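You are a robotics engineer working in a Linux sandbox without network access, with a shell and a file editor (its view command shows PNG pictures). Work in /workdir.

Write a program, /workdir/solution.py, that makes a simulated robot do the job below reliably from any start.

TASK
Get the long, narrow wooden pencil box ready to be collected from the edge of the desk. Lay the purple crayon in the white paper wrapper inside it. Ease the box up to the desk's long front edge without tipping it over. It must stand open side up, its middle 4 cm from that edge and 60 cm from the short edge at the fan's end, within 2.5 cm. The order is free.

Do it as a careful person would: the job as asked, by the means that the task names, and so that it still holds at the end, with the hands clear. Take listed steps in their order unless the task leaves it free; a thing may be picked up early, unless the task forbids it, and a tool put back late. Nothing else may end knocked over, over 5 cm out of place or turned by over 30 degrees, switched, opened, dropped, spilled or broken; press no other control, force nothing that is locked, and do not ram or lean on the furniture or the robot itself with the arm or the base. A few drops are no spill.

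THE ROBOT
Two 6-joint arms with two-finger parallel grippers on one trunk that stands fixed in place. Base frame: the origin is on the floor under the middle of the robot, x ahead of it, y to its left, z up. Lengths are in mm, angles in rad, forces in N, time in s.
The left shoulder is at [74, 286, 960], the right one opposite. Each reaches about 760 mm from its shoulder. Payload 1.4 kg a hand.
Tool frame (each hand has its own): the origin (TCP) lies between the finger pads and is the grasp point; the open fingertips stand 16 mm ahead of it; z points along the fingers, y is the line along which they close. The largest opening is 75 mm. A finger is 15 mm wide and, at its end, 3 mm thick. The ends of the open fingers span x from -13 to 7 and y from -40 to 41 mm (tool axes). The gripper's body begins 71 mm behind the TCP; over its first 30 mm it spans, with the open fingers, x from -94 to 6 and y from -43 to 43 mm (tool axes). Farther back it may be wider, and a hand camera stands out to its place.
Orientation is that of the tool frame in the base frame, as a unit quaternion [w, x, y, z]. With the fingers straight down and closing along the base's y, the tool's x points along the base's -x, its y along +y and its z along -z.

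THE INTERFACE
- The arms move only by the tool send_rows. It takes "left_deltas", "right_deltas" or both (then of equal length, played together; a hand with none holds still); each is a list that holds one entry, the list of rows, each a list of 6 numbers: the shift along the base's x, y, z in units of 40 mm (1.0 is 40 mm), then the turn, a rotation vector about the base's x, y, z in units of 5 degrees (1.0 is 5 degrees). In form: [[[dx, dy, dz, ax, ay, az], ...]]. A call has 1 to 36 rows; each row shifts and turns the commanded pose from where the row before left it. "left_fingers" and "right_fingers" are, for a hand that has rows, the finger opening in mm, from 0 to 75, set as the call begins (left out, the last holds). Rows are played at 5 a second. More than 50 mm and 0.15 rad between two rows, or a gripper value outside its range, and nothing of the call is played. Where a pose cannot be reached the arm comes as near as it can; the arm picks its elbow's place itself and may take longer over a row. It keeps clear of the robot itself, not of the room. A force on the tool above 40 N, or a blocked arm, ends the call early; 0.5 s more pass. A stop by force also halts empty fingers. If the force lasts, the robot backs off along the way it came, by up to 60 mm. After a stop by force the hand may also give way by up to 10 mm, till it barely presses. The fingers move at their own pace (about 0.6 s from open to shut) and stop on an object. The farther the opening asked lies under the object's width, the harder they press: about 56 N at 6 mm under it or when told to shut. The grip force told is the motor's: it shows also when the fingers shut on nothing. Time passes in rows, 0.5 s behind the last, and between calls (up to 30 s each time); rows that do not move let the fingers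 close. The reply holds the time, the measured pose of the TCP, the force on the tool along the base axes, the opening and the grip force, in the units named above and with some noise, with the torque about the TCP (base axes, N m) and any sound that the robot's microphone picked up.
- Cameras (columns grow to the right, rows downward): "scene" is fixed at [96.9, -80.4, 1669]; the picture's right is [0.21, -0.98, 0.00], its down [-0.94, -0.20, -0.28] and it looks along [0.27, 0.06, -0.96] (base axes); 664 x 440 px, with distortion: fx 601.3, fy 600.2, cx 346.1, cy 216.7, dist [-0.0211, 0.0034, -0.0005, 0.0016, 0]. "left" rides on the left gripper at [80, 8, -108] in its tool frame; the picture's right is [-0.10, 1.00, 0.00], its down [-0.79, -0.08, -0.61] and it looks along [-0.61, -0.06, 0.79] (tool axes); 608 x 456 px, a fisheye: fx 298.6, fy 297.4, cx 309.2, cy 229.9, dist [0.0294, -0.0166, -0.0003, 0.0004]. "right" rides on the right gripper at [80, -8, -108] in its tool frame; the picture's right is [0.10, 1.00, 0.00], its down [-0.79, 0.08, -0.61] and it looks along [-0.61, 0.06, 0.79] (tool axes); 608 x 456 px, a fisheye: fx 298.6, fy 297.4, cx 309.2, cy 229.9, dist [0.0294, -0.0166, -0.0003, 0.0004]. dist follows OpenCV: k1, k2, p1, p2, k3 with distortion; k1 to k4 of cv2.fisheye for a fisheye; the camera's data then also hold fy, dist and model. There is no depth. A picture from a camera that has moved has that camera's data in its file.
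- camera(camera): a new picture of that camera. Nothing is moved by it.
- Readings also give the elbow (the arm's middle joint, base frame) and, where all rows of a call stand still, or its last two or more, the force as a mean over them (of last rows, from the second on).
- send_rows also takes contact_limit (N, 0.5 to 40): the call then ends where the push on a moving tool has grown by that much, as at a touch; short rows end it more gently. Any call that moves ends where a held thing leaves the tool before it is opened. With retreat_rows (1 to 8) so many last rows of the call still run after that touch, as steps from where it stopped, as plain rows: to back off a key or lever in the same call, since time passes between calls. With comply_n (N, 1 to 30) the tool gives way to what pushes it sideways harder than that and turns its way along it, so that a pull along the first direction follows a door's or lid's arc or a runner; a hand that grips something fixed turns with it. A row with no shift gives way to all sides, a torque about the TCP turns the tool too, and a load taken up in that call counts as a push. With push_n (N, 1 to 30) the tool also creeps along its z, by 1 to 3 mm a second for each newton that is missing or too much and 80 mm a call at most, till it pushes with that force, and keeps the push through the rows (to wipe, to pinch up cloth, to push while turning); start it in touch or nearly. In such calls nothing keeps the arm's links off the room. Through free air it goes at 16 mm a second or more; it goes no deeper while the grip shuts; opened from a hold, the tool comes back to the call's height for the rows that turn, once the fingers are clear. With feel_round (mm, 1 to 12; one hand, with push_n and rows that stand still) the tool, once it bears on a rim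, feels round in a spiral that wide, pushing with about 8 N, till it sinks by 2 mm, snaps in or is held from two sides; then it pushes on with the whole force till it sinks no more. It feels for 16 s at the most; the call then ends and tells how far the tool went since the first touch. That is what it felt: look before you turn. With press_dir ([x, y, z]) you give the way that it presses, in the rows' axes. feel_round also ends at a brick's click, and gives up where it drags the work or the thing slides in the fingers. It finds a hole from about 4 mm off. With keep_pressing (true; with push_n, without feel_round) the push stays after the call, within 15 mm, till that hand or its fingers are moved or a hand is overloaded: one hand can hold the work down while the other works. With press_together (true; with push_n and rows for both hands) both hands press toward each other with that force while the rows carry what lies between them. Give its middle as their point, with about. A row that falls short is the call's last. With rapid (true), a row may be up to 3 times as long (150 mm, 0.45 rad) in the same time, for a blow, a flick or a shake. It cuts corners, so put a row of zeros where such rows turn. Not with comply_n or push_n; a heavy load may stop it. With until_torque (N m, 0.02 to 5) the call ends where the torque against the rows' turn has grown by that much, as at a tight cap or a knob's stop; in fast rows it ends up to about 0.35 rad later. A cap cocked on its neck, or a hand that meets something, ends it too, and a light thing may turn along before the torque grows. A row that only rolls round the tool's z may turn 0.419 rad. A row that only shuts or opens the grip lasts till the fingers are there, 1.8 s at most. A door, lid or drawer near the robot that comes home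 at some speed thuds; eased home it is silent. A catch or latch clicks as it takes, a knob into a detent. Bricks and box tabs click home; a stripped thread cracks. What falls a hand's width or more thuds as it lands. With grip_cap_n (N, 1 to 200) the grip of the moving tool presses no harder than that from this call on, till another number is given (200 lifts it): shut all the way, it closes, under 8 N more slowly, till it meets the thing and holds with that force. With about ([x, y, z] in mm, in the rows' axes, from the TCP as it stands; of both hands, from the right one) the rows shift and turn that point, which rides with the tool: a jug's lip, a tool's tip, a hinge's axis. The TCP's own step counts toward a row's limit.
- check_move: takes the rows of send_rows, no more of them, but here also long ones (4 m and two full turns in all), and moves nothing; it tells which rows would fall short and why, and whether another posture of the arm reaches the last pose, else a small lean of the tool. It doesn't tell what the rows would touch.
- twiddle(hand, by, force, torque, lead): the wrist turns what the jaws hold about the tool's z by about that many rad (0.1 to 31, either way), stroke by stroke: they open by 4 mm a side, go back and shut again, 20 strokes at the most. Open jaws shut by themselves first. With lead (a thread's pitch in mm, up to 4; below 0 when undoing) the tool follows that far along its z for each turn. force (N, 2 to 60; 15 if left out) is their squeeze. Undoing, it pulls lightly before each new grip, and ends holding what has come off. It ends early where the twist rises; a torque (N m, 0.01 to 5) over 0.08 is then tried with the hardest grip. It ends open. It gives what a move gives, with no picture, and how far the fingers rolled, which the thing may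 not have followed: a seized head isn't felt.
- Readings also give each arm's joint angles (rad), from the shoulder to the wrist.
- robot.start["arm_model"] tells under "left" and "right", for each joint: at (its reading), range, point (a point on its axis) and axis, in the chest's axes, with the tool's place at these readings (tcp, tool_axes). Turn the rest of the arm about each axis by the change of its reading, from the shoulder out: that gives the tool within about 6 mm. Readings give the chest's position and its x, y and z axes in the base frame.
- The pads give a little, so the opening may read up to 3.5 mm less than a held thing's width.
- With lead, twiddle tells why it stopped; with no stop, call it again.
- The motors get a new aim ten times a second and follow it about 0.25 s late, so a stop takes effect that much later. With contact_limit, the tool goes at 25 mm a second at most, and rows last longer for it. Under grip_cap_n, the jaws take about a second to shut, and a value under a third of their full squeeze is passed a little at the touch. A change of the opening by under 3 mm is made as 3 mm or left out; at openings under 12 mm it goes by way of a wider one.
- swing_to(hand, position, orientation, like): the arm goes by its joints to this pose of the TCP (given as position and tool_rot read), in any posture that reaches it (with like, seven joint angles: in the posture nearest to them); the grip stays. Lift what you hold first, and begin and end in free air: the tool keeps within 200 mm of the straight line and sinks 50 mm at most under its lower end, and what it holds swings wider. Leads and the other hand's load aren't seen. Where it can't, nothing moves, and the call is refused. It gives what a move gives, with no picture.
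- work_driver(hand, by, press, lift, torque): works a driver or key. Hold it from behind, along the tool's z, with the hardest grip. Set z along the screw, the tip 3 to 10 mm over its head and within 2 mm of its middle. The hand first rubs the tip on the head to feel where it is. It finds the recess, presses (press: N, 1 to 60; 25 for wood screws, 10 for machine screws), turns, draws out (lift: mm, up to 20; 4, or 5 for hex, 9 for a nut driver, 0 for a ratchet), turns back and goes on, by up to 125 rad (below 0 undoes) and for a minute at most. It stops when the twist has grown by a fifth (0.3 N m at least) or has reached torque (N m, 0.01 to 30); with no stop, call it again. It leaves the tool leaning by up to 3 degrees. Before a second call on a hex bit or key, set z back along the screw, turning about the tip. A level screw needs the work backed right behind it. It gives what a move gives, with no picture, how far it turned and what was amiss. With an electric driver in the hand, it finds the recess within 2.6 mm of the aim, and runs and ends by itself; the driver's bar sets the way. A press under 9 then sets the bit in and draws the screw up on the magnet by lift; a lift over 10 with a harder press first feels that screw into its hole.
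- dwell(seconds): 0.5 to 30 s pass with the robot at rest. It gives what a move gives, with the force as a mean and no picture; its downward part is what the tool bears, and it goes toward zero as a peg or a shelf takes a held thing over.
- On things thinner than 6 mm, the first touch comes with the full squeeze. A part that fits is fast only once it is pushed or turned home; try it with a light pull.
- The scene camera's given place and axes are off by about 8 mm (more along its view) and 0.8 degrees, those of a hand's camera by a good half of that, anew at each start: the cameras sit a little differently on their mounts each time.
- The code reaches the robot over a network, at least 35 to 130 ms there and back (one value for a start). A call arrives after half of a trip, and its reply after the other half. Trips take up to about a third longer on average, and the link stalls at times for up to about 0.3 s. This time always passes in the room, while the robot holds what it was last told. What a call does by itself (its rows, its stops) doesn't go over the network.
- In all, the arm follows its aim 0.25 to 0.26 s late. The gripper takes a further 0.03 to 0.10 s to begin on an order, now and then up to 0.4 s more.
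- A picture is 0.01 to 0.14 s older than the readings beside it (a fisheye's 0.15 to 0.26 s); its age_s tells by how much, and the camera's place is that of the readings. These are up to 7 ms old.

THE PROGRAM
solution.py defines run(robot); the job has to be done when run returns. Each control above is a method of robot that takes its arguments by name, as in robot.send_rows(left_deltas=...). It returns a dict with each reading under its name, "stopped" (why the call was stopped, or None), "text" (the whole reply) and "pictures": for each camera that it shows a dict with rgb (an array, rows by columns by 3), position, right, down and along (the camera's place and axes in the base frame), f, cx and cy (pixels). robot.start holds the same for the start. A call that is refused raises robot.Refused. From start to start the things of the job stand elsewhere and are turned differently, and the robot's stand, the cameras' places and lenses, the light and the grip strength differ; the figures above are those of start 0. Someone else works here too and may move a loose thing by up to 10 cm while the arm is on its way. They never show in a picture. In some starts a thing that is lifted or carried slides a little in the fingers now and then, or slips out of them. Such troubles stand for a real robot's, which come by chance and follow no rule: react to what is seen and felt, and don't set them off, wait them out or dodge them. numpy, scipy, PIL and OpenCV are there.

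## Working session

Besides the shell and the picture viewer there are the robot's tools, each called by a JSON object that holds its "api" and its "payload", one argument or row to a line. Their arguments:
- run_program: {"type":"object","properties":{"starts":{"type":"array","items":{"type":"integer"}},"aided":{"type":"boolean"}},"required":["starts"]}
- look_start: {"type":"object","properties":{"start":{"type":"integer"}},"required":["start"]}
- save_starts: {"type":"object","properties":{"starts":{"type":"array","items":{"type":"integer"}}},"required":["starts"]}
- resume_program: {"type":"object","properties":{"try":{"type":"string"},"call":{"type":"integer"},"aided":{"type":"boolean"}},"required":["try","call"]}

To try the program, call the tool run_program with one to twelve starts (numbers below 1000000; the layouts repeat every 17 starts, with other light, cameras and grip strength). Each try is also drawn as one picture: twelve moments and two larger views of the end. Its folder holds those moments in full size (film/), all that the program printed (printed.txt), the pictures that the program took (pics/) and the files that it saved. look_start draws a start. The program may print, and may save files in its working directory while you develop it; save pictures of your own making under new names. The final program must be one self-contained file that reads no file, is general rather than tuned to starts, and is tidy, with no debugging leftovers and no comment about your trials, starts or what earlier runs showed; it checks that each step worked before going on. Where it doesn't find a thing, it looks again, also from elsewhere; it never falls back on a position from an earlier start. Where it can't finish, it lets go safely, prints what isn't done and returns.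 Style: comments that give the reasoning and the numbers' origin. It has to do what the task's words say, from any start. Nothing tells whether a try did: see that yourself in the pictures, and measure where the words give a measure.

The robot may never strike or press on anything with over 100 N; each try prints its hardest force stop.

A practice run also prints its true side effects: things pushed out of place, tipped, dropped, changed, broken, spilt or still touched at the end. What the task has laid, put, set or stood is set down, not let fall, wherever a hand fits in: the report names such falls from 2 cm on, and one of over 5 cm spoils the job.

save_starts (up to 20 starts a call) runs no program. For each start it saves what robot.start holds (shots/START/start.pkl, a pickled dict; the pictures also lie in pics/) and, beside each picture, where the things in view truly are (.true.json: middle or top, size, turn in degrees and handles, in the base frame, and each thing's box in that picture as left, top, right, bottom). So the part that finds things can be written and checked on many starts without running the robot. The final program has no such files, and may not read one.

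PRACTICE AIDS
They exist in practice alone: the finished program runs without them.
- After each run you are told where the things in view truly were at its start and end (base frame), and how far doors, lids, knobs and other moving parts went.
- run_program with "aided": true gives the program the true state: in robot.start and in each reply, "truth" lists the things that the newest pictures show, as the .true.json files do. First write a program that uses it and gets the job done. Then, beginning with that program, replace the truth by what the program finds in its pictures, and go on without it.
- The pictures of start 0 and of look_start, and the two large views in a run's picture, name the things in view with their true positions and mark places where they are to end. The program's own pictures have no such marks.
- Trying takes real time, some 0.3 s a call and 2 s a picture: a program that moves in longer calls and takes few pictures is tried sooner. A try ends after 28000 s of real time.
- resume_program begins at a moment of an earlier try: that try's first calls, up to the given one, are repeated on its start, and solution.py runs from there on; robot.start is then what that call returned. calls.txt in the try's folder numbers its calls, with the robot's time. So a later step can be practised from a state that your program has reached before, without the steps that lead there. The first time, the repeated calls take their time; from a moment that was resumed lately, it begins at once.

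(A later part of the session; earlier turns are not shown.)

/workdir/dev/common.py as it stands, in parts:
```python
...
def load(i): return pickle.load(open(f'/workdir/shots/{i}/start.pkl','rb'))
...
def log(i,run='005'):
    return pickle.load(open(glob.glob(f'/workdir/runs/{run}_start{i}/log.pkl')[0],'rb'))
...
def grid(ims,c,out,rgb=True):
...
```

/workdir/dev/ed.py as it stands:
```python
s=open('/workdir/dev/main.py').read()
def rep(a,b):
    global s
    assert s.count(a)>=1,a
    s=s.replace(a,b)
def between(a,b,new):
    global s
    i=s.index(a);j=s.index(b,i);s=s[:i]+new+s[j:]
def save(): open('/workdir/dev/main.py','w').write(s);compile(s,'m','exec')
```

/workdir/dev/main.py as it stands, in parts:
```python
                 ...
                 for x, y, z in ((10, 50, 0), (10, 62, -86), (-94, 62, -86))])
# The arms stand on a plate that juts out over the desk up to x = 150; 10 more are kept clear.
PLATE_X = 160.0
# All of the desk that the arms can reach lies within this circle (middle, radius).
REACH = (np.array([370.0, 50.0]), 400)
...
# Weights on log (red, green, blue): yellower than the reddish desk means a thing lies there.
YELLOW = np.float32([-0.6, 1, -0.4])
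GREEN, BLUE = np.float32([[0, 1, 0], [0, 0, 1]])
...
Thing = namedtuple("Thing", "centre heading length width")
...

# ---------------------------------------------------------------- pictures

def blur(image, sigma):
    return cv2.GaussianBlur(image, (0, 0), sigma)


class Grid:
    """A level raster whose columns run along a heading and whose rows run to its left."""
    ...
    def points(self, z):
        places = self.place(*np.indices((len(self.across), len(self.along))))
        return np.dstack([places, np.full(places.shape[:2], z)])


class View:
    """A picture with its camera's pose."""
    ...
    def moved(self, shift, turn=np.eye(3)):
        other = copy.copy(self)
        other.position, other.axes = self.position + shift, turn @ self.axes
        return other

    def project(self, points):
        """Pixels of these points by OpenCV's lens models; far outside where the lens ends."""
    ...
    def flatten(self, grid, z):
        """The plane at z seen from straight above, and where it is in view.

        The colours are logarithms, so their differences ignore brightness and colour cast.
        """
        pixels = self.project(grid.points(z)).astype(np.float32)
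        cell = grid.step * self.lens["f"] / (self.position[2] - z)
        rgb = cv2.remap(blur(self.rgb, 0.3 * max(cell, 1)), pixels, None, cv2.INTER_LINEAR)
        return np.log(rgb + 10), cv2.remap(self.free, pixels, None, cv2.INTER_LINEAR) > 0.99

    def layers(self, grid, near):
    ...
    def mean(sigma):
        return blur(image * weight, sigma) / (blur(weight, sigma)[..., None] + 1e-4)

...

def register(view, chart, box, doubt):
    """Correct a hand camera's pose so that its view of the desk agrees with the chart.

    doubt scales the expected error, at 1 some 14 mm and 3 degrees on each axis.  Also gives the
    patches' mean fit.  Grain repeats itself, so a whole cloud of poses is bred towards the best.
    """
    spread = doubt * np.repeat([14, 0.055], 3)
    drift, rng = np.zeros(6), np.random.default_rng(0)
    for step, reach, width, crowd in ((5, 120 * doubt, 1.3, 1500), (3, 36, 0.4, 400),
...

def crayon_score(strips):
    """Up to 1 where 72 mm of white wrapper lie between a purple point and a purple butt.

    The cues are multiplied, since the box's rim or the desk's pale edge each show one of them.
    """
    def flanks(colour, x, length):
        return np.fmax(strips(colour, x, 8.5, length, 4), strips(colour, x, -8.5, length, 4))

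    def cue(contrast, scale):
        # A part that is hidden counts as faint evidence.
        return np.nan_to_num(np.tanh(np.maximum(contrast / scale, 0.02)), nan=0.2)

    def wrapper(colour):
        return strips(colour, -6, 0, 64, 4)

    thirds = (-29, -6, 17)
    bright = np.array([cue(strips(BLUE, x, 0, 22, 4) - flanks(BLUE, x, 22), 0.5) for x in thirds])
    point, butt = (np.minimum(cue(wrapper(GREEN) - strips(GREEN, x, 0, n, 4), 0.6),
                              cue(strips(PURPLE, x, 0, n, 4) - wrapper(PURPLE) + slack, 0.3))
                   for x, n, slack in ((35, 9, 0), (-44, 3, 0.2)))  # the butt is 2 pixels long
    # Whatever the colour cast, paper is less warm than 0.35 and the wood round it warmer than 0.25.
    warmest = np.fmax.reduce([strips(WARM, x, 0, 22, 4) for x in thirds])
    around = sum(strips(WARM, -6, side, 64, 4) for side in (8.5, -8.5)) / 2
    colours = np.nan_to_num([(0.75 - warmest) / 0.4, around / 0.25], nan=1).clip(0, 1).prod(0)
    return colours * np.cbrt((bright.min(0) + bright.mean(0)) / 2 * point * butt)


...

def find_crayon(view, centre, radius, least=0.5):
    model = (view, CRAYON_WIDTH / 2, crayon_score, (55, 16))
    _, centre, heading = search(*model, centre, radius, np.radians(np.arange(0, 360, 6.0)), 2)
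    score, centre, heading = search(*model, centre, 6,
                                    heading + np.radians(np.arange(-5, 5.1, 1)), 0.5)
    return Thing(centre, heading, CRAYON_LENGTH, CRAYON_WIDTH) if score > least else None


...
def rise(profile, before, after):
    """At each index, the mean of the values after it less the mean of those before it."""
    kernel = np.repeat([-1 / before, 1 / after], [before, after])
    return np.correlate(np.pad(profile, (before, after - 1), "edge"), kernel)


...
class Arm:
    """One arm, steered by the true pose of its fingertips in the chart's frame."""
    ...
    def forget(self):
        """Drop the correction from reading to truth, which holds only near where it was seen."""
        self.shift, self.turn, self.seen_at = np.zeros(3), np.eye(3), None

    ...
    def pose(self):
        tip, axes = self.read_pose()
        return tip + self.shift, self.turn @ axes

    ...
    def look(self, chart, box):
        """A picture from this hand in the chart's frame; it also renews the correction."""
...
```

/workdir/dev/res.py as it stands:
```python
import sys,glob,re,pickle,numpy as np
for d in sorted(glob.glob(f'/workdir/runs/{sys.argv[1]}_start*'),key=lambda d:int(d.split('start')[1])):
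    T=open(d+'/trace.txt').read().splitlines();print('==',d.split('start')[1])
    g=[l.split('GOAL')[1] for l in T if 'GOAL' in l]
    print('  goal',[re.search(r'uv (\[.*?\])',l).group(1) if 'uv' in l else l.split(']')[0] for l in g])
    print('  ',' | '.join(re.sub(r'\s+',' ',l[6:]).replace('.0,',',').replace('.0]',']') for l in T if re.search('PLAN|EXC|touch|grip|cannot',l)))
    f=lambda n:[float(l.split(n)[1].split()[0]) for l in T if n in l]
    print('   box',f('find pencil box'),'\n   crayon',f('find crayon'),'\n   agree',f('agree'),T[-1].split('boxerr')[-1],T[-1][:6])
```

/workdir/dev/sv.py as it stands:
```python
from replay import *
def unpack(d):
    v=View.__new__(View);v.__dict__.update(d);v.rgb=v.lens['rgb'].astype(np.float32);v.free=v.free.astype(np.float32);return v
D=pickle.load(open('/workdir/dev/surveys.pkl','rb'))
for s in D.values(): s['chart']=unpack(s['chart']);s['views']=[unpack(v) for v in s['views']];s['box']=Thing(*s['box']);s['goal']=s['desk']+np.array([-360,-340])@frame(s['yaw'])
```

View /workdir/dev/m1.png

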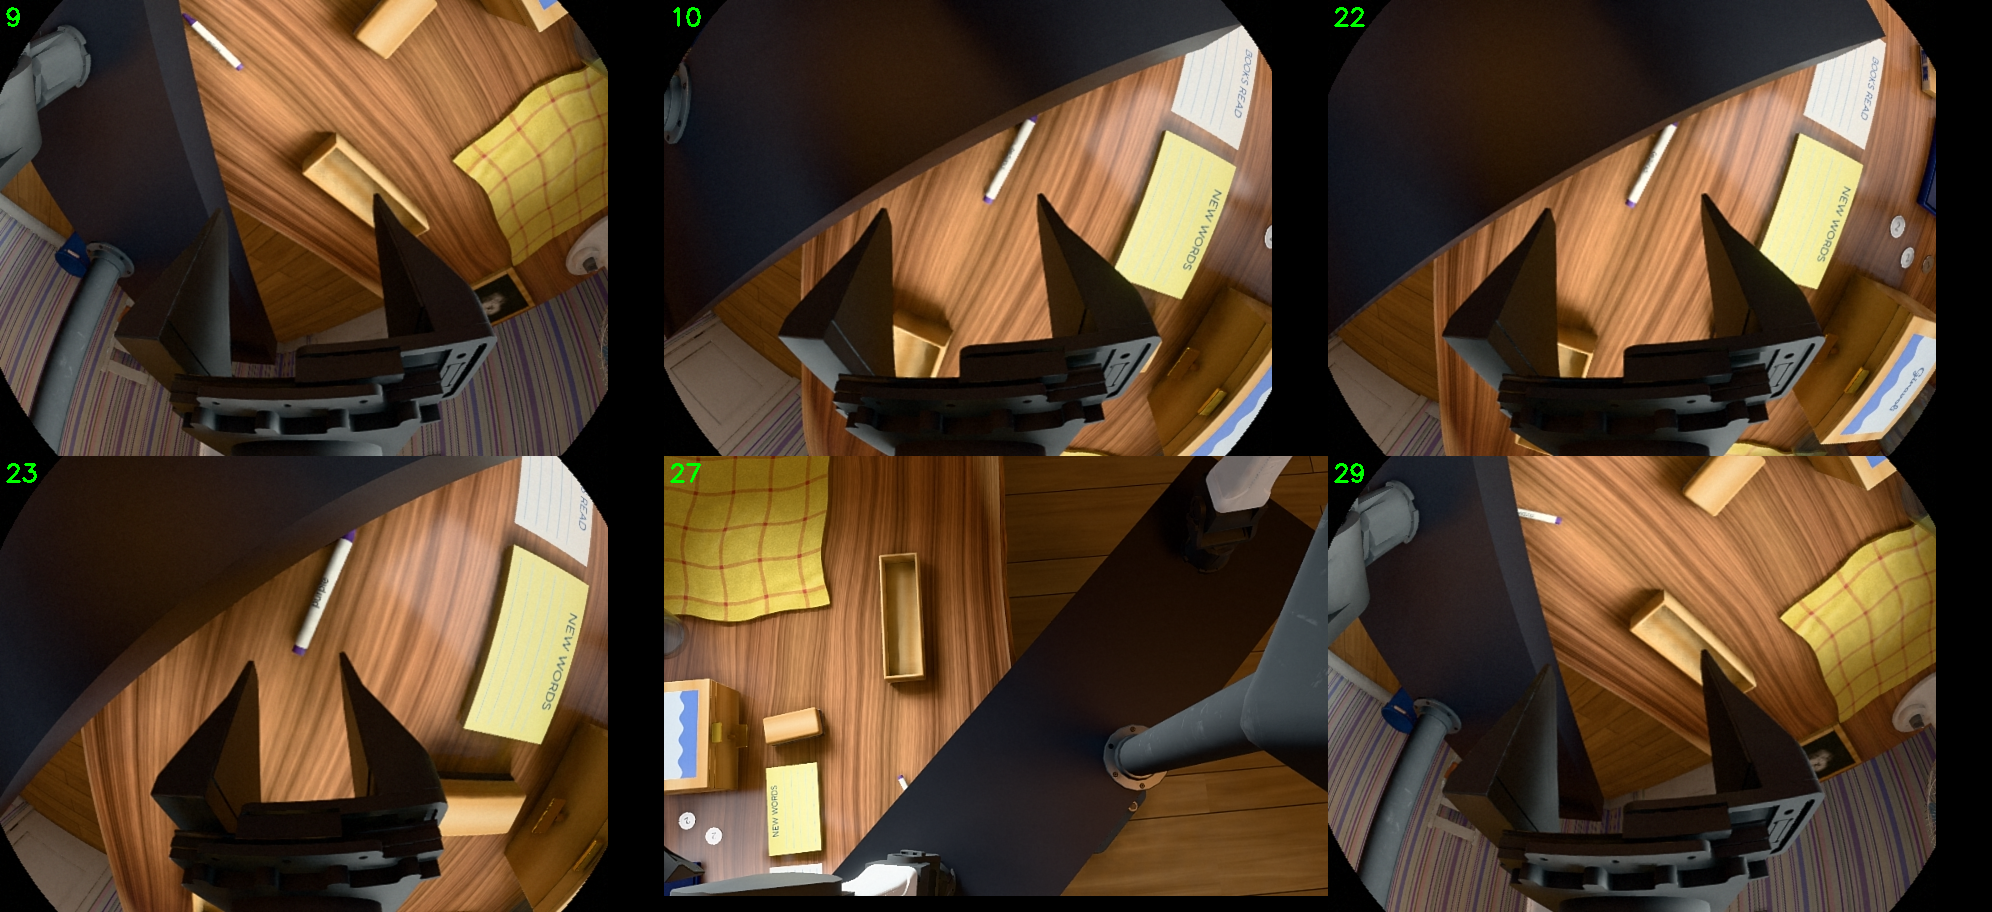

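```bash
cd /workdir/dev && cat common.py && cp main.py main_v21.py && python - <<'E'
from ed import *
rep('''# The arms stand on a plate that juts out over the desk up to x = 150; 10 more are kept clear.
PLATE_X = 160.0
''','''# The arms stand on a plate that juts out over the desk up to x = 150; 10 more are kept clear.
PLATE_X, PLATE_Z = 160.0, 910.0
''')
rep('''        pixels = self.project(grid.points(z)).astype(np.float32)
        cell = grid.step * self.lens["f"] / (self.position[2] - z)
        rgb = cv2.remap(blur(self.rgb, 0.3 * max(cell, 1)), pixels, None, cv2.INTER_LINEAR)
        return np.log(rgb + 10), cv2.remap(self.free, pixels, None, cv2.INTER_LINEAR) > 0.99
''','''        points, drop = grid.points(z), self.position[2] - z
        pixels = self.project(points).astype(np.float32)
        cell = grid.step * self.lens["f"] / drop
        rgb = cv2.remap(blur(self.rgb, 0.3 * max(cell, 1)), pixels, None, cv2.INTER_LINEAR)
        free = cv2.remap(self.free, pixels, None, cv2.INTER_LINEAR) > 0.99
        if self.position[2] > PLATE_Z:
            # A line of sight has to pass the robot's plate beyond its edge.
            x = points[..., 0]
            free &= x + (self.position[0] - x) * (PLATE_Z - z) / drop > PLATE_X
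        return np.log(rgb + 10), free
''')
save()
E
cat > t30.py <<'E'
from common import *
import sys
from multiprocessing import Pool
def env(f):
    g={};exec(open(f).read(),g);return g
class R:
    def __init__(s,st): s.start=st
    def camera(s,camera): return {'pictures':{camera:s.pic}}
def job(a):
    f,run,start=a;g=env(f);L=log(start,run);rob=R(load(start%17));out=[];arms={s:g['Arm'](rob,s) for s in('left','right')}
    chart=None;lift=None
    for k,e in enumerate(L):
        if k not in KS and e['cam']!='scene': continue
        if k>max(KS): break
        if e['cam']=='scene':
            chart=g['View'](e['pic']).moved([-9.3,-14.8,3.5]);box=g['Thing'](np.array([355.4,44.4]),np.radians(135.2),200,60)
            for x in arms.values(): x.forget()
            if k==7:
                c=g['search'](chart,4,g['crayon_score'],(55,16),np.array([180,260]),60,np.radians(np.arange(0,360,3.)),1);out.append('scene %.2f %s %.0f'%(c[0],c[1].round(),np.degrees(c[2])))
            continue
        arm=arms[e['cam']];arm.reading=e['read'];rob.pic=e['pic'];ag=[]
        if k==10: arm.forget()
        reg=g['register']
        def r2(*a):
            v,x=reg(*a);ag.append(round(x,2));return v,x
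        g['register']=r2
        try:
            v=arm.look(chart,box);c=g['find_crayon'](v,np.array([178,263.]),70)
            out.append('%d %s shift %s turn %s crayon %s'%(k,ag,arm.shift.round(1),np.degrees(Rotation.from_matrix(arm.turn).as_rotvec()).round(1),c and (c.centre-[178,263]).round(1)))
        except g['Setback']: out.append('%d %s FAIL'%(k,ag))
        g['register']=reg
    return f+'\n'+'\n'.join(out).replace('np.float64','').replace('np.float32','')
from scipy.spatial.transform import Rotation
KS=[9,10,13,14,17,18,21,22,23,24,25,26]
print('\n'.join(Pool(2).map(job,[('main_v21.py','021',124),('main.py','021',124)])))
E
python t30.py
```

```text
import pickle,json,sys,numpy as np,cv2
def load(i): return pickle.load(open(f'/workdir/shots/{i}/start.pkl','rb'))
def truth(i):
    T={}
    for c in ['scene','left','right']:
        for t in json.load(open(f'/workdir/shots/{i}/pics/000_{c}.true.json'))['things']:
            T[t['name']+('T' if 'top' in t else '')]=t
    return T
def project(p,P):
    P=np.asarray(P,float)
    d=P-np.asarray(p['position'])
    x=d@np.asarray(p['right']);y=d@np.asarray(p['down']);z=d@np.asarray(p['along'])
    k=p['dist']
    if p['model']=='fisheye':
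        r=np.hypot(x,y)+1e-9;th=np.arctan2(r,z)
        t2=th*th
        td=th*(1+k[0]*t2+k[1]*t2**2+k[2]*t2**3+k[3]*t2**4)
        a=x/r*td;b=y/r*td
        ok=th<1.25
    else:
        zz=np.maximum(z,1e-3);x=x/zz;y=y/zz;r2=x*x+y*y
        s=1+k[0]*r2+k[1]*r2**2+k[4]*r2**3
        a=x*s+2*k[2]*x*y+k[3]*(r2+2*x*x);b=y*s+k[2]*(r2+2*y*y)+2*k[3]*x*y
        ok=(z>0)&(r2<1.5)
    u=p['cx']+p['f']*a;v=p['cy']+p['fy']*b
    return np.stack([np.where(ok,u,-1e4),np.where(ok,v,-1e4)],-1)
def deskframe(T):
    d=T['walnut deskT'];a=np.radians(d['yaw'])
    return np.array(d['top'][:2]),np.array([np.cos(a),np.sin(a)]),np.array([-np.sin(a),np.cos(a)])
def ortho(p,c,U,V,ur,vr,res,z=760):
    # rows: u descending; cols: v descending
    us=np.arange(ur[1],ur[0],-res);vs=np.arange(vr[1],vr[0],-res)
    vv,uu=np.meshgrid(vs,us)
    P=np.dstack([c[0]+uu*U[0]+vv*V[0],c[1]+uu*U[1]+vv*V[1],np.full(uu.shape,z)])
    q=project(p,P).astype(np.float32)
    return cv2.remap(p['rgb'],q[...,0],q[...,1],cv2.INTER_LINEAR)
import glob
def log(i,run='005'):
    return pickle.load(open(glob.glob(f'/workdir/runs/{run}_start{i}/log.pkl')[0],'rb'))
def get(L,tag,n=0): return [e for e in L if e['tag']==tag][n]
def grid(ims,c,out,rgb=True):
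    H=max(i.shape[0] for i in ims);W=max(i.shape[1] for i in ims)
    r=(len(ims)+c-1)//c
    M=np.zeros((r*H,c*W,3),np.uint8)
    for k,im in enumerate(ims):
        if im.ndim==2: im=np.dstack([im]*3)
        M[k//c*H:k//c*H+im.shape[0],k%c*W:k%c*W+im.shape[1]]=np.clip(im,0,255)
    cv2.imwrite(out,M[:,:,::-1] if rgb else M)
main_v21.py
scene 0.56 [179. 260.] 117
9 [(0.32)] shift [-5.6 -1.3 -8.8] turn [0.8 3.4 2.7] crayon [-4.3 -4.3]
10 [(0.1), (0.1)] FAIL
13 [(0.32)] shift [-7.2  5.5  0.2] turn [0.8 3.4 2.7] crayon [-4.  -4.7]
14 [(0.1), (0.1)] FAIL
17 [(0.32)] shift [-7.8  5.7  0.1] turn [0.8 3.3 2.7] crayon [-4.3 -4.3]
18 [(0.11), (0.1)] FAIL
21 [(0.31)] shift [-7.1  5.6 -0.3] turn [0.8 3.4 2.7] crayon [-4.  -4.7]
22 [(0.15), (0.15)] shift [ 15.5 -28.2   6.6] turn [3.5 0.7 3.1] crayon [ 25.4 -38.4]
23 [(0.18)] shift [ 15.9 -21.4   8.1] turn [3.2 0.8 3.5] crayon [ 16.3 -28.4]
24 [(0.19)] shift [ 23.  -30.4   5.8] turn [2.9 0.9 3.1] crayon [ 30.5 -44.6]
25 [(0.18)] shift [ 28.4 -34.5   4.9] turn [2.8 0.5 3.2] crayon [ 30.4 -42.8]
26 [(0.19)] shift [ 26.4 -34.3   5.7] turn [3.2 0.4 3. ] crayon [ 33.3 -47.5]
main.py
scene 0.43 [180. 260.] 117
9 [(0.51)] shift [-5.3 -1.4 -8.7] turn [0.8 3.4 2.7] crayon [-4.  -4.7]
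10 [(0.38)] shift [-1.9  1.   4.6] turn [0.7 2.6 2.8] crayon [  3.1 -11.9]
13 [(0.48)] shift [-8.4  6.6 -0.3] turn [0.7 3.3 2.8] crayon [-4.9 -3.5]
14 [(0.37)] shift [-2.   0.5  4.3] turn [0.6 2.6 2.8] crayon [  3.8 -12.1]
17 [(0.51)] shift [-7.9  5.6  0.2] turn [0.8 3.3 2.7] crayon [-4.3 -4.3]
18 [(0.45)] shift [-0.9  0.   4.5] turn [-0.3  2.5  2.9] crayon [-2.3 -5.3]
21 [(0.48)] shift [-6.9  5.6 -0.3] turn [0.7 3.4 2.7] crayon [-4.  -4.7]
22 [(0.41)] shift [-1.6  1.1  5.3] turn [1.1 2.9 3.3] crayon [  4.7 -13.3]
23 [(0.41)] shift [-1.1  2.3  5.6] turn [1.3 3.  3.6] crayon [-2.1 -6.5]
24 [(0.38)] shift [-2.6  2.7  5.2] turn [0.9 3.5 3.4] crayon [  2.9 -13.4]
25 [(0.38)] shift [-1.9  3.7  5.3] turn [1.  3.2 3.5] crayon [-2.1 -6.5]
26 [(0.37)] shift [-1.9  1.8  5. ] turn [1.2 2.9 3.2] crayon [  3.3 -13.1]
```

```bash
cd /workdir/dev && cat > t31.py <<'E'
from common import *
exec(open('main.py').read())
class R:
    def __init__(s,st): s.start=st
    def camera(s,camera): return {'pictures':{camera:s.pic}}
L=log(124,'021');rob=R(load(5));arms={s:Arm(rob,s) for s in('left','right')}
chart=View(L[27]['pic']).moved([-9.3,-14.8,3.5]);box=Thing(np.array([355.4,44.4]),np.radians(135.2),200,60)
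ims=[]
for k in (27,29,30,10):
    e=L[k]
    if e['cam']=='scene': v=chart
    else:
        arm=arms[e['cam']];arm.reading=e['read'];rob.pic=e['pic'];arm.forget();v=arm.look(chart,box)
    im=e['pic']['rgb'].copy();im=(255*(im/255.)**0.6).astype(np.uint8)
    for (x,z),col in (((150,920),(255,0,0)),((150,900),(0,255,0)),((150,860),(0,128,255)),((150,820),(255,255,0))):
        P=np.array([[x,y,z] for y in range(-400,401,10)],float)
        for p in v.project(P):
            if p[0]>0: cv2.circle(im,tuple(p.round().astype(int)),1,col,-1)
    ims.append(im);print(v.position)
grid(ims,2,'m1.png')
E
python t31.py
```

```text
[  38.7  152.2 1671.5]
[ 294.47076682  308.95443042 1088.87945689]
[ 279.62004746 -225.13395905 1095.59609904]
[ 182.36125782  275.77693605 1000.69483701]
```

View /workdir/dev/m1.png

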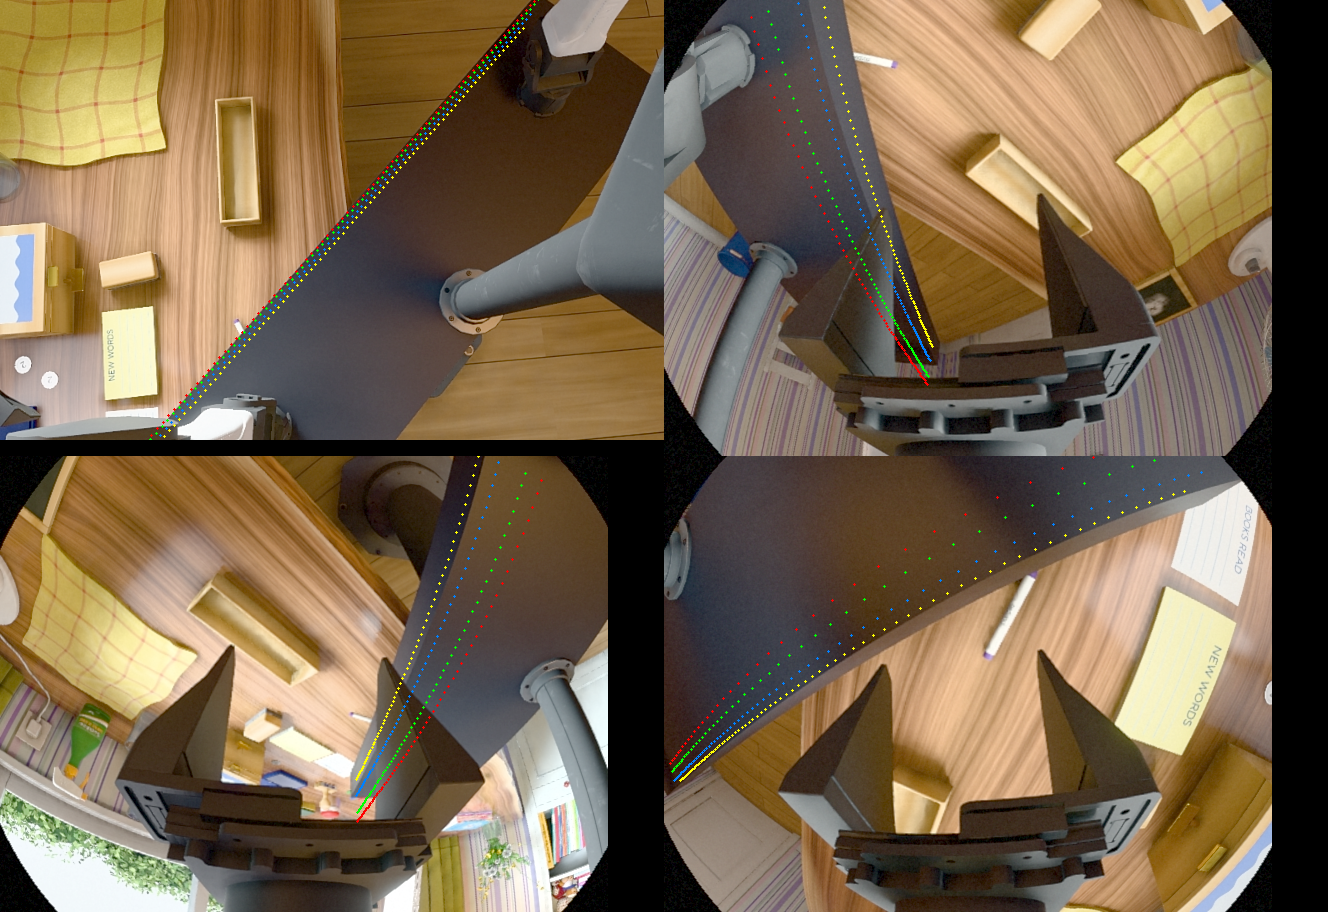

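```bash
cd /workdir/dev && cat > t32.py <<'E'
from common import *
exec(open('main.py').read())
class R:
    def __init__(s,st): s.start=st
    def camera(s,camera): return {'pictures':{camera:s.pic}}
L=log(124,'021');rob=R(load(5));arms={s:Arm(rob,s) for s in('left','right')}
chart=View(L[27]['pic']).moved([-9.3,-14.8,3.5]);box=Thing(np.array([355.4,44.4]),np.radians(135.2),200,60)
ims=[];V=[]
for k in (27,29,30,10,23,8):
    e=L[k]
    if e['cam']=='scene': v=chart
    else:
        arm=arms[e['cam']];arm.reading=e['read'];rob.pic=e['pic'];arm.forget();v=arm.look(chart,box)
    im=e['pic']['rgb'].copy();im=(255*(im/255.)**0.6).astype(np.uint8)
    for (x,z),col in (((160,835),(255,0,0)),((160,810),(0,255,0))):
        P=np.array([[x,y,z] for y in range(-400,401,10)],float)
        for p in v.project(P):
            if p[0]>0: cv2.circle(im,tuple(p.round().astype(int)),1,col,-1)
    ims.append(im)
    g=Grid([150,230],0,100,60,1);I=np.log(cv2.remap(v.rgb,v.project(g.points(760)).astype(np.float32),None,1)+10)[...,0].mean(0)
    x=150+g.along[rise(I,4,4).argmax()];print(k,v.position.round(),'shadow edge on desk',x,'-> x at z=800,810,820,835,850',[round(x+(v.position[0]-x)*(z-760)/(v.position[2]-760)) for z in(800,810,820,835,850)])
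grid(ims,3,'m1.png')
for i in (0,1,2,5,7,200,205): s=load(i);print(i,s['chest position'],s['arm_model']['left']['point'][:2])
E
python t32.py
```

```text
27 [  39.  152. 1672.] shadow edge on desk 173 -> x at z=800,810,820,835,850 [167, 166, 164, 162, 160]
29 [ 294.  309. 1089.] shadow edge on desk 143 -> x at z=800,810,820,835,850 [161, 166, 171, 178, 184]
30 [ 280. -225. 1096.] shadow edge on desk 148 -> x at z=800,810,820,835,850 [164, 168, 172, 177, 183]
10 [ 182.  276. 1001.] shadow edge on desk 156 -> x at z=800,810,820,835,850 [160, 161, 163, 164, 166]
23 [185. 256. 944.] shadow edge on desk 155 -> x at z=800,810,820,835,850 [161, 163, 165, 167, 170]
8 [ 268.  151. 1095.] shadow edge on desk 50 -> x at z=800,810,820,835,850 [76, 83, 89, 99, 109]
0 [-0.1, -0.1, 960.1] [[60.0, 300.0, -40.9], [74.4, 286.1, 0.0]]
1 [-0.1, -0.1, 959.9] [[60.0, 300.0, -40.9], [77.8, 291.0, 0.0]]
2 [-0.2, -0.1, 960.1] [[60.0, 300.0, -40.9], [77.3, 310.0, 0.0]]
5 [-0.1, -0.1, 959.9] [[60.0, 300.0, -40.9], [79.4, 295.2, 0.0]]
7 [-0.1, 0.0, 960.0] [[60.0, 300.0, -40.9], [79.5, 295.7, 0.0]]
200 [-0.1, 0.0, 960.0] [[60.0, 300.0, -40.9], [78.0, 308.8, 0.0]]
205 [-0.2, -0.1, 960.0] [[60.0, 300.0, -40.9], [78.0, 291.2, 0.0]]
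```

View /workdir/dev/m1.png

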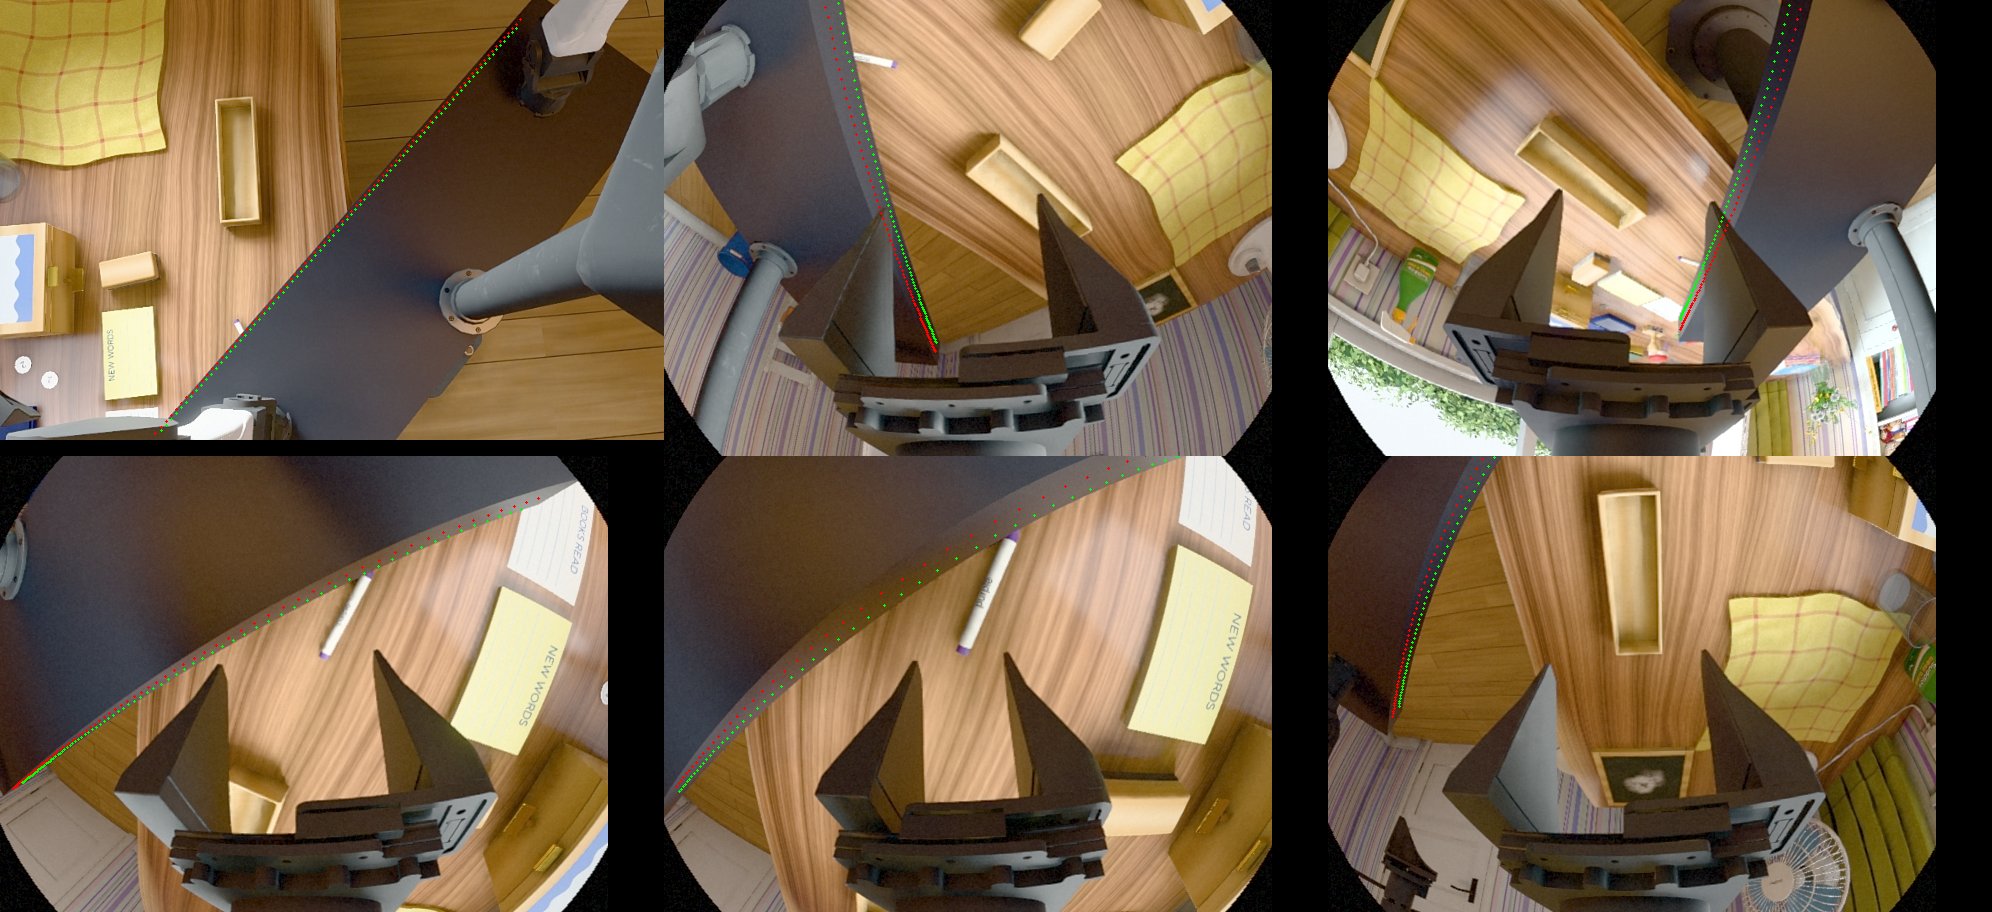

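```bash
cd /workdir/dev && python - <<'E'
from ed import *
rep('''# The arms stand on a plate that juts out over the desk up to x = 150; 10 more are kept clear.
PLATE_X, PLATE_Z = 160.0, 910.0
''','''# The edge of the plate that the arms stand on; it juts out over the desk.
PLATE_X, PLATE_Z = 160.0, 820.0
''')
rep('''        if self.position[2] > PLATE_Z:
            # A line of sight has to pass the robot's plate beyond its edge.
            x = points[..., 0]
            free &= x + (self.position[0] - x) * (PLATE_Z - z) / drop > PLATE_X
        return np.log(rgb + 10), free
''','''        # A line of sight has to pass the plate's edge, with 8 mm for the errors of the pose.
        passing = points[..., 0] + (self.position[0] - points[..., 0]) * (PLATE_Z - z) / drop
        return np.log(rgb + 10), free & (passing > PLATE_X + 8)
''')
save()
E
sed -i "s/\[('main_v21.py','021',124),('main.py','021',124)\]/[('main.py','021',124)]/" t30.py; python t30.py; cat t20.py
```

```text
main.py
scene 0.44 [176. 259.] 123
9 [(0.5)] shift [-5.3 -1.4 -8.8] turn [0.8 3.4 2.7] crayon [-4.  -4.7]
10 [(0.41)] shift [-1.3  0.3  4.9] turn [0.8 2.7 2.8] crayon [-2.1 -4. ]
13 [(0.49)] shift [-8.5  6.7 -0.3] turn [0.7 3.3 2.8] crayon [-4.9 -3.5]
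14 [(0.41)] shift [-1.3 -0.4  4.8] turn [0.7 2.8 3. ] crayon [-1.7 -4.5]
17 [(0.49)] shift [-7.9  5.7  0.2] turn [0.8 3.3 2.7] crayon [-4.6 -3.9]
18 [(0.48)] shift [-1.1  0.   4.4] turn [-0.3  2.4  2.8] crayon [-2.3 -3.5]
21 [(0.49)] shift [-8.6  6.8 -0.3] turn [0.8 3.3 2.7] crayon [-5.1 -3.1]
22 [(0.39)] shift [-2.4  2.   4.7] turn [1.1 2.8 3.3] crayon [-2.7 -3.3]
23 [(0.38)] shift [-1.2  2.4  5.4] turn [1.3 2.9 3.6] crayon [-1.9 -5.1]
24 [(0.39)] shift [-1.9  2.1  4.9] turn [0.9 3.4 3.4] crayon [-2.5 -4.2]
25 [(0.4)] shift [-1.1  2.9  5.3] turn [1.  3.2 3.5] crayon [-1.6 -5.5]
26 [(0.38)] shift [-0.9  0.9  5. ] turn [1.2 2.9 3.3] crayon [-1.6 -5.5]
from common import *
exec(open('main.py').read())
_s=search;LOG=[]
def search(view,h,score,size,c,rad,hs,step):
    b=_s(view,h,score,size,c,rad,hs,step)
    if step in(0.7,0.5) and rad>2: LOG.append(round(float(b[0]),2))
    return b
class R:
    def __init__(s,i): s.start=load(i)
    def camera(s,camera): return s.start
Job.clear_hands=lambda s:None
Job.look_around=lambda s:None
def job(i):
    LOG.clear();T=truth(i);j=Job(R(i));j.take_stock();o='%d L%d %s'%(i,i%17,LOG)
    if j.box:
        e=j.box.centre-T['pencil box']['centre'][:2];o+=' box %s lift %.0f grain %.1f'%(e.round(),j.lift,np.degrees(across_grain(j.chart,j.box.centre))-T['walnut deskT']['yaw'])
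    if j.crayon and 'crayon' in T: o+=' crayon %s %.0f'%((j.crayon.centre-T['crayon']['centre'][:2]-e).round(),np.degrees(wrap(j.crayon.heading-np.radians(T['crayon']['yaw']))))
    else: o+=' NO CRAYON'
    return o
from multiprocessing import Pool
print('\n'.join(Pool(2).map(job,range(int(sys.argv[1]),int(sys.argv[2])))))
```

{"api": "resume_program", "payload": {
  "try": "018_start124",
  "call": 38,
  "aided": true
}}

```text
start 124: the program ran to its end; ended at 405 s after 171 calls; force stops 0; side effects: none; picture: runs/022_start124/film.png
truly, at the start (base frame, mm): crayon middle [192.0, 182.0, 764.0], turned 125.0 degrees; pencil box top [356.0, 47.0, 764.0], turned 135.0 degrees; pencil box middle [356.0, 47.0, 775.0], turned 135.0 degrees; walnut desk top [318.0, 417.0, 760.0], turned 45.0 degrees; felt board eraser middle [364.0, 279.0, 776.0], turned 53.0 degrees; winding key middle [409.0, 338.0, 796.0], turned to -0.0 degrees (shut 0.0, open 1440.0); notepad middle [283.0, 368.0, 764.0], turned -43.0 degrees; music box lid middle [459.0, 388.0, 850.0], turned to -0.0 degrees (shut 0.0, open 100.0); music box middle [460.0, 389.0, 797.0], turned 45.0 degrees; coin middle [346.0, 474.0, 761.0], turned 45.0 degrees; reading record card middle [180.0, 470.0, 760.0], turned -45.0 degrees; tumbler middle [622.0, 311.0, 806.0], turned -45.0 degrees; coin middle [392.0, 484.0, 761.0], turned 75.0 degrees; checked duster middle [686.0, 108.0, 763.0], its own corners [[680.0, -139.0, 763.0], [914.0, 90.0, 764.0], [696.0, 331.0, 765.0], [463.0, 104.0, 764.0]], 100% lying open; coin middle [424.0, 523.0, 761.0], turned 105.0 degrees
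truly, at the end (base frame, mm): crayon middle [281.0, -72.0, 768.0], turned 135.0 degrees; pencil box top [309.0, -75.0, 764.0], turned 135.0 degrees; pencil box middle [309.0, -75.0, 775.0], turned 135.0 degrees; walnut desk top [318.0, 417.0, 760.0], turned 45.0 degrees; reading record card middle [180.0, 470.0, 760.0], turned -45.0 degrees; coin middle [346.0, 474.0, 761.0], turned 45.0 degrees; notepad middle [283.0, 368.0, 764.0], turned -43.0 degrees; music box lid middle [459.0, 388.0, 850.0], turned to -0.0 degrees (shut 0.0, open 100.0); ink pad middle [321.0, 576.0, 767.0], turned 45.0 degrees; coin middle [392.0, 484.0, 761.0], turned 75.0 degrees; winding key middle [409.0, 338.0, 796.0], turned to -0.0 degrees (shut 0.0, open 1440.0); music box middle [460.0, 389.0, 797.0], turned 45.0 degrees; felt board eraser middle [364.0, 279.0, 776.0], turned 53.0 degrees; money box middle [502.0, 629.0, 800.0], turned 45.0 degrees; water jug middle [658.0, 474.0, 865.0], turned 45.0 degrees
truly, parts that move: winding key turns from 0 (shut) to 1440 (open) degrees: -0 at the start, -0 to -0 on the way, -0 at the end; music box lid turns from 0 (shut) to 100 (open) degrees: -0 at the start, -0 to -0 on the way, -0 at the end; ink pad lid turns from 0 (shut) to 180 (open) degrees: 180 at the start, 180 to 180 on the way, 180 at the end; money box lid turns from 0 (shut) to 110 (open) degrees: -0 at the start, -0 to -0 on the way, -0 at the end
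Done: the crayon lies in the box, and the box stands at its place by the edge.
```

```bash
cd /workdir/dev && python res.py 022; python t20.py 200 220 | cut -c1-150
```

```text
== 124
  goal ['[1.8, 1.3]', '[1.8, 0.4]', '[1.9, 1.8]', '[1.6, -2.7]']
   PLAN none | PLAN slide left [210, -20, -10] [-36 0] |  touch h 7.3 F[-0.6, 0.5, 5.6] |  grip o 6.9 h 4.1 |  touch h 5.4 F[0.2, 0.1, 3.2] | PLAN crayon left ([165, 0, -10], [-36, 0]) [180, 0, 0] [-24 0] |  touch h 4.0 F[-1.5, 0, 4.8] |  grip o 6.9 h 2.6 |  touch h 6.4 F[-1.4, 0.2, 4] | PLAN slide left [180, 10, 0] [0 0] |  grip o 59.8 h 8.8 |  touch h 12.0 F[1, 1.9, 7.1] | PLAN slide left [180, 10, 0] [0 0] |  grip o 59.8 h 6.7 |  touch h 6.7 F[0.5, 1.1, 5.2]
   box [0.93, 0.93, 0.93, 0.93, 0.44, 0.93, 0.82, 0.71, 0.91, 0.73, 0.6, 0.91] 
   crayon [0.43, 0.07, 0.31, 0.07, 0.93, 0.44, 0.08, 0.27, 0.06, 0.93, 0.57, 0.58, 0.55, 0.08, 0.27, 0.06, 0.91, 0.91, 0.94, 0.96, 0.96, 0.97] 
   agree [0.42, 0.48, 0.33, 0.42, 0.41, 0.35, 0.43, 0.49, 0.4, 0.36, 0.45, 0.5, 0.47, 0.54, 0.58, 0.56, 0.57, 0.53, 0.69, 0.7]  [4.7, -1.8]  92.8 multiprocessing.pool.RemoteTraceback: 
"""
Traceback (most recent call last):
  File "/workdir/dev/t20.py", line 17, in job
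    if j.crayon and 'crayon' in T: o+=' crayon %s %.0f'%((j.crayon.centre-T['crayon']['centre'][:2]-e).round(),np.degrees(wrap(j.crayon.heading-np.radians(T['crayon']['yaw']))))
                                                                                                    ^
UnboundLocalError: cannot access local variable 'e' where it is not associated with a value
"""

The above exception was the direct cause of the following exception:

Traceback (most recent call last):
  File "/workdir/dev/t20.py", line 21, in <module>
    print('\n'.join(Pool(2).map(job,range(int(sys.argv[1]),int(sys.argv[2])))))
                    ~~~~~~~~~~~^^^^^^^^^^^^^^^^^^^^^^^^^^^^^^^^^^^^^^^^^^^^^^
UnboundLocalError: cannot access local variable 'e' where it is not associated with a value
```

```bash
cd /workdir/dev && sed -i "s/if j.crayon and 'crayon' in T/if j.box and j.crayon and 'crayon' in T/" t20.py && cat > t33.py <<'E'
from common import *
import sys,glob
from multiprocessing import Pool
from scipy.spatial.transform import Rotation
def env(f):
    g={};exec(open(f).read(),g);return g
class R:
    def __init__(s,st): s.start=st
    def camera(s,camera): return {'pictures':{camera:s.pic}}
def job(a):
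    run,start=a;L=log(start,run);res={}
    for f in ('main_v21.py','main.py'):
        g=env(f);rob=R(load(start%17));arms={s:g['Arm'](rob,s) for s in('left','right')};out=[];lift=None
        for k,e in enumerate(L[:14]):
            T=e['truth']
            if e['cam']=='scene':
                b=T['pencil box'];chart=g['View'](e['pic']).moved([0,0,lift or 0]);box=g['find_box'](chart,np.array(b['centre'][:2]),40,np.radians(b['yaw']))
                if lift is None: lift=g['chart_lift'](chart,box);chart=chart.moved([0,0,lift])
                for x in arms.values(): x.forget()
                continue
            arm=arms[e['cam']];arm.reading=e['read'];rob.pic=e['pic'];ag=[];reg=g['register']
            def r2(*a):
                v,x=reg(*a);ag.append(float(x));return v,x
            g['register']=r2
            try:
                v=arm.look(chart,box);fa=float(reg(v.moved(np.array([70,60,0])*(-1)**k),chart,box,0.4)[1]) if f=='main.py' else 0
                out.append((k,v.height,ag[-1],arm.shift.copy(),fa))
            except g['Setback']: out.append((k,0,ag[-1],np.zeros(3),0))
            g['register']=reg
        res[f]=out
    return '%s %d '%(run,start)+' | '.join('h%.0f %.2f>%.2f f%.2f d%.0f'%(b[1],a[2],b[2],b[4],np.linalg.norm(a[3]-b[3])) for a,b in zip(res['main_v21.py'],res['main.py']))
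print('\n'.join(Pool(2).map(job,[('018',s) for s in(104,121,138,141,14)]+[('016',s) for s in(7,8,13,15,16)],1)))
E
time python t33.py
```

```text
018 104 h345 0.31>0.31 f0.03 d1 | h330 0.44>0.44 f0.05 d0 | h337 0.45>0.45 f0.05 d0 | h335 0.33>0.33 f0.06 d0 | h190 0.46>0.46 f0.04 d0 | h125 0.30>0.30 f0.05 d0 | h142 0.44>0.44 f0.06 d0 | h81 0.29>0.29 f0.06 d0 | h80 0.30>0.30 f0.04 d1 | h80 0.22>0.22 f0.04 d0
018 121 h328 0.22>0.22 f0.04 d1 | h320 0.36>0.36 f0.04 d1 | h327 0.37>0.37 f0.04 d0 | h324 0.28>0.28 f0.04 d0 | h172 0.47>0.47 f0.04 d0 | h113 0.39>0.39 f0.06 d0 | h113 0.34>0.34 f0.04 d0 | h113 0.30>0.30 f0.04 d0 | h184 0.30>0.31 f0.04 d0 | h127 0.21>0.21 f0.04 d0 | h128 0.20>0.20 f0.03 d0
018 138 h316 0.25>0.24 f0.06 d1 | h336 0.37>0.37 f0.04 d0 | h328 0.41>0.41 f0.05 d0 | h317 0.32>0.32 f0.04 d0 | h193 0.49>0.49 f0.05 d0 | h131 0.44>0.44 f0.04 d0 | h126 0.38>0.38 f0.04 d0 | h131 0.31>0.31 f0.05 d0 | h187 0.38>0.42 f0.04 d0 | h127 0.26>0.26 f0.05 d0 | h130 0.27>0.27 f0.03 d0
018 141 h334 0.31>0.40 f0.04 d3 | h327 0.36>0.44 f0.04 d2 | h325 0.35>0.43 f0.04 d2 | h334 0.34>0.38 f0.03 d1 | h201 0.25>0.46 f0.03 d1 | h146 0.24>0.50 f0.05 d1 | h150 0.29>0.40 f0.03 d0 | h155 0.34>0.36 f0.03 d2 | h154 0.34>0.34 f0.02 d2 | h155 0.34>0.36 f0.04 d1 | h209 0.34>0.41 f0.04 d0
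018 14 h337 0.23>0.28 f0.04 d0 | h332 0.36>0.38 f0.04 d1 | h330 0.36>0.40 f0.05 d0 | h332 0.32>0.34 f0.04 d3 | h216 0.36>0.45 f0.02 d0 | h154 0.34>0.36 f0.02 d0 | h156 0.31>0.32 f0.01 d0 | h158 0.30>0.31 f0.04 d0 | h218 0.44>0.48 f0.04 d2 | h157 0.31>0.31 f0.02 d2
016 7 h328 0.40>0.43 f0.04 d1 | h325 0.40>0.44 f0.04 d1 | h320 0.39>0.43 f0.04 d0 | h329 0.41>0.44 f0.04 d1 | h199 0.32>0.55 f0.05 d0 | h145 0.23>0.41 f0.02 d1 | h147 0.44>0.46 f0.07 d0 | h147 0.46>0.47 f0.05 d0 | h204 0.53>0.53 f0.05 d0 | h146 0.42>0.42 f0.07 d2
016 8 h339 0.22>0.25 f0.02 d7 | h350 0.15>0.19 f0.03 d8 | h361 0.27>0.30 f0.03 d13 | h352 0.27>0.32 f0.03 d12 | h344 0.24>0.28 f0.03 d13 | h214 0.46>0.47 f0.03 d0 | h155 0.50>0.51 f0.03 d0 | h154 0.39>0.40 f0.03 d1 | h154 0.44>0.45 f0.02 d1 | h153 0.44>0.46 f0.03 d2 | h212 0.49>0.49 f0.02 d0
016 13 h336 0.29>0.32 f0.04 d2 | h334 0.36>0.39 f0.04 d2 | h326 0.40>0.41 f0.05 d2 | h318 0.32>0.34 f0.03 d2 | h204 0.49>0.49 f0.03 d0 | h146 0.39>0.39 f0.02 d0 | h147 0.28>0.28 f0.04 d0 | h145 0.33>0.33 f0.05 d0 | h202 0.54>0.54 f0.06 d0 | h145 0.40>0.40 f0.05 d0
016 15 h325 0.25>0.26 f0.04 d1 | h331 0.37>0.39 f0.07 d0 | h330 0.39>0.40 f0.04 d1 | h322 0.28>0.29 f0.05 d1 | h212 0.52>0.52 f0.04 d0 | h149 0.46>0.46 f0.03 d0 | h151 0.36>0.36 f0.05 d0 | h150 0.55>0.56 f0.08 d1 | h210 0.57>0.58 f0.07 d0 | h148 0.51>0.51 f0.05 d0
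016 16 h330 0.24>0.27 f0.03 d2 | h329 0.31>0.33 f0.05 d2 | h323 0.32>0.35 f0.04 d1 | h333 0.30>0.31 f0.04 d0 | h203 0.30>0.51 f0.05 d1 | h144 0.27>0.41 f0.05 d2 | h202 0.28>0.50 f0.03 d3 | h148 0.23>0.43 f0.03 d1 | h146 0.21>0.40 f0.02 d0 | h149 0.25>0.28 f0.04 d10 | h149 0.41>0.40 f0.04 d3
real	6m5.917s
user	11m40.119s
sys	0m20.198s
```

```bash
cd /workdir/dev && cat t17.py; cat > t34.py <<'E'
from common import *
import sys,glob
from multiprocessing import Pool
def env(f):
    g={};exec(open(f).read(),g);return g
class R:
    def __init__(s,st): s.start=st
    def camera(s,camera): return {'pictures':{camera:s.pic}}
def job(a):
    run,start=a;L=log(start,run);o='%s %d '%(run,start)
    for f in ('main_v21.py','main.py'):
        g=env(f);rob=R(load(start%17));arm=g['Arm'](rob,'right');e=L[0];T=e['truth'];b=T['pencil box'];d=T['walnut deskT'];Fm=g['frame'](np.radians(d['yaw']))
        chart=g['View'](e['pic']);box=g['find_box'](chart,np.array(b['centre'][:2]),40,np.radians(b['yaw']));chart=chart.moved([0,0,g['chart_lift'](chart,box)]);box=g['find_box'](chart,box.centre,15,box.heading)
        o+='\n   '
        for e in L[1:]:
            if e['cam']!='right': break
            arm.reading=e['read'];rob.pic=e['pic']
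            try:
                v=arm.look(chart,box);G,i=g['measure_goal'](v,chart,box.centre,np.radians(d['yaw']+1))
                o+=str((Fm@(G-box.centre+b['centre'][:2]-d['top'][:2])+[360,340]).round().astype(int).tolist())
            except g['Setback']: o+='FAIL'
    return o
print('\n'.join(Pool(2).map(job,[('018',s) for s in(141,14)]+[('016',s) for s in(7,8,13,15,16)]+[('020',5)],1)))
E
time python t34.py
```

```text
from sv import *
if len(sys.argv)>1: exec(open(sys.argv[1]).read())
def job(st):
    s=D[st];F=frame(s['yaw']);i0=across_grain(s['chart'],s['box'].centre);o=[]
    for v in s['views']:
        try: g,h=measure_goal(v,s['chart'],s['box'].centre,i0);o.append('%3.0f %3.0f %4.1f'%(*(F@(g-s['goal'])),np.degrees(h-s['yaw'])))
        except Setback as e: o.append(str(e)[4:16])
    return '%3d |'%st+' |'.join(o)
from multiprocessing import Pool
print('\n'.join(Pool(2).map(job,list(D))))
018 141 
   [3, -8][4, -4][4, -1][4, -7]
   [3, -3][4, -4][5, 2][4, -7]
018 14 
   [3, 5][3, 5][3, 7][3, 5]
   [3, 5][3, 5][3, 6][3, 4]
016 7 
   [2, -1][1, -3][2, -2][1, -5]
   [1, -5][1, -7][1, 0][1, -5]
016 8 
   [2, -1][1, -1][3, -3][3, 1]FAIL
   [2, 7][1, 3][2, -2][2, 1][2, 3]
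016 13 
   [2, 1][2, 2][3, 4][2, 3]
   [2, -1][2, 4][3, 4][2, 4]
016 15 
   [0, 0][1, 3][1, 8][1, 1]
   [0, 1][1, 3][1, 7][0, 1]
016 16 
   [1, 1][1, 1][2, 5][1, -1]
   [1, 1][2, 1][2, 3][1, -1]
020 5 
   [0, 2][1, 4][2, 8][1, 7]
   [1, 0][1, -2][1, 4][1, 0]
real	2m14.611s
user	3m59.822s
sys	0m9.085s
```

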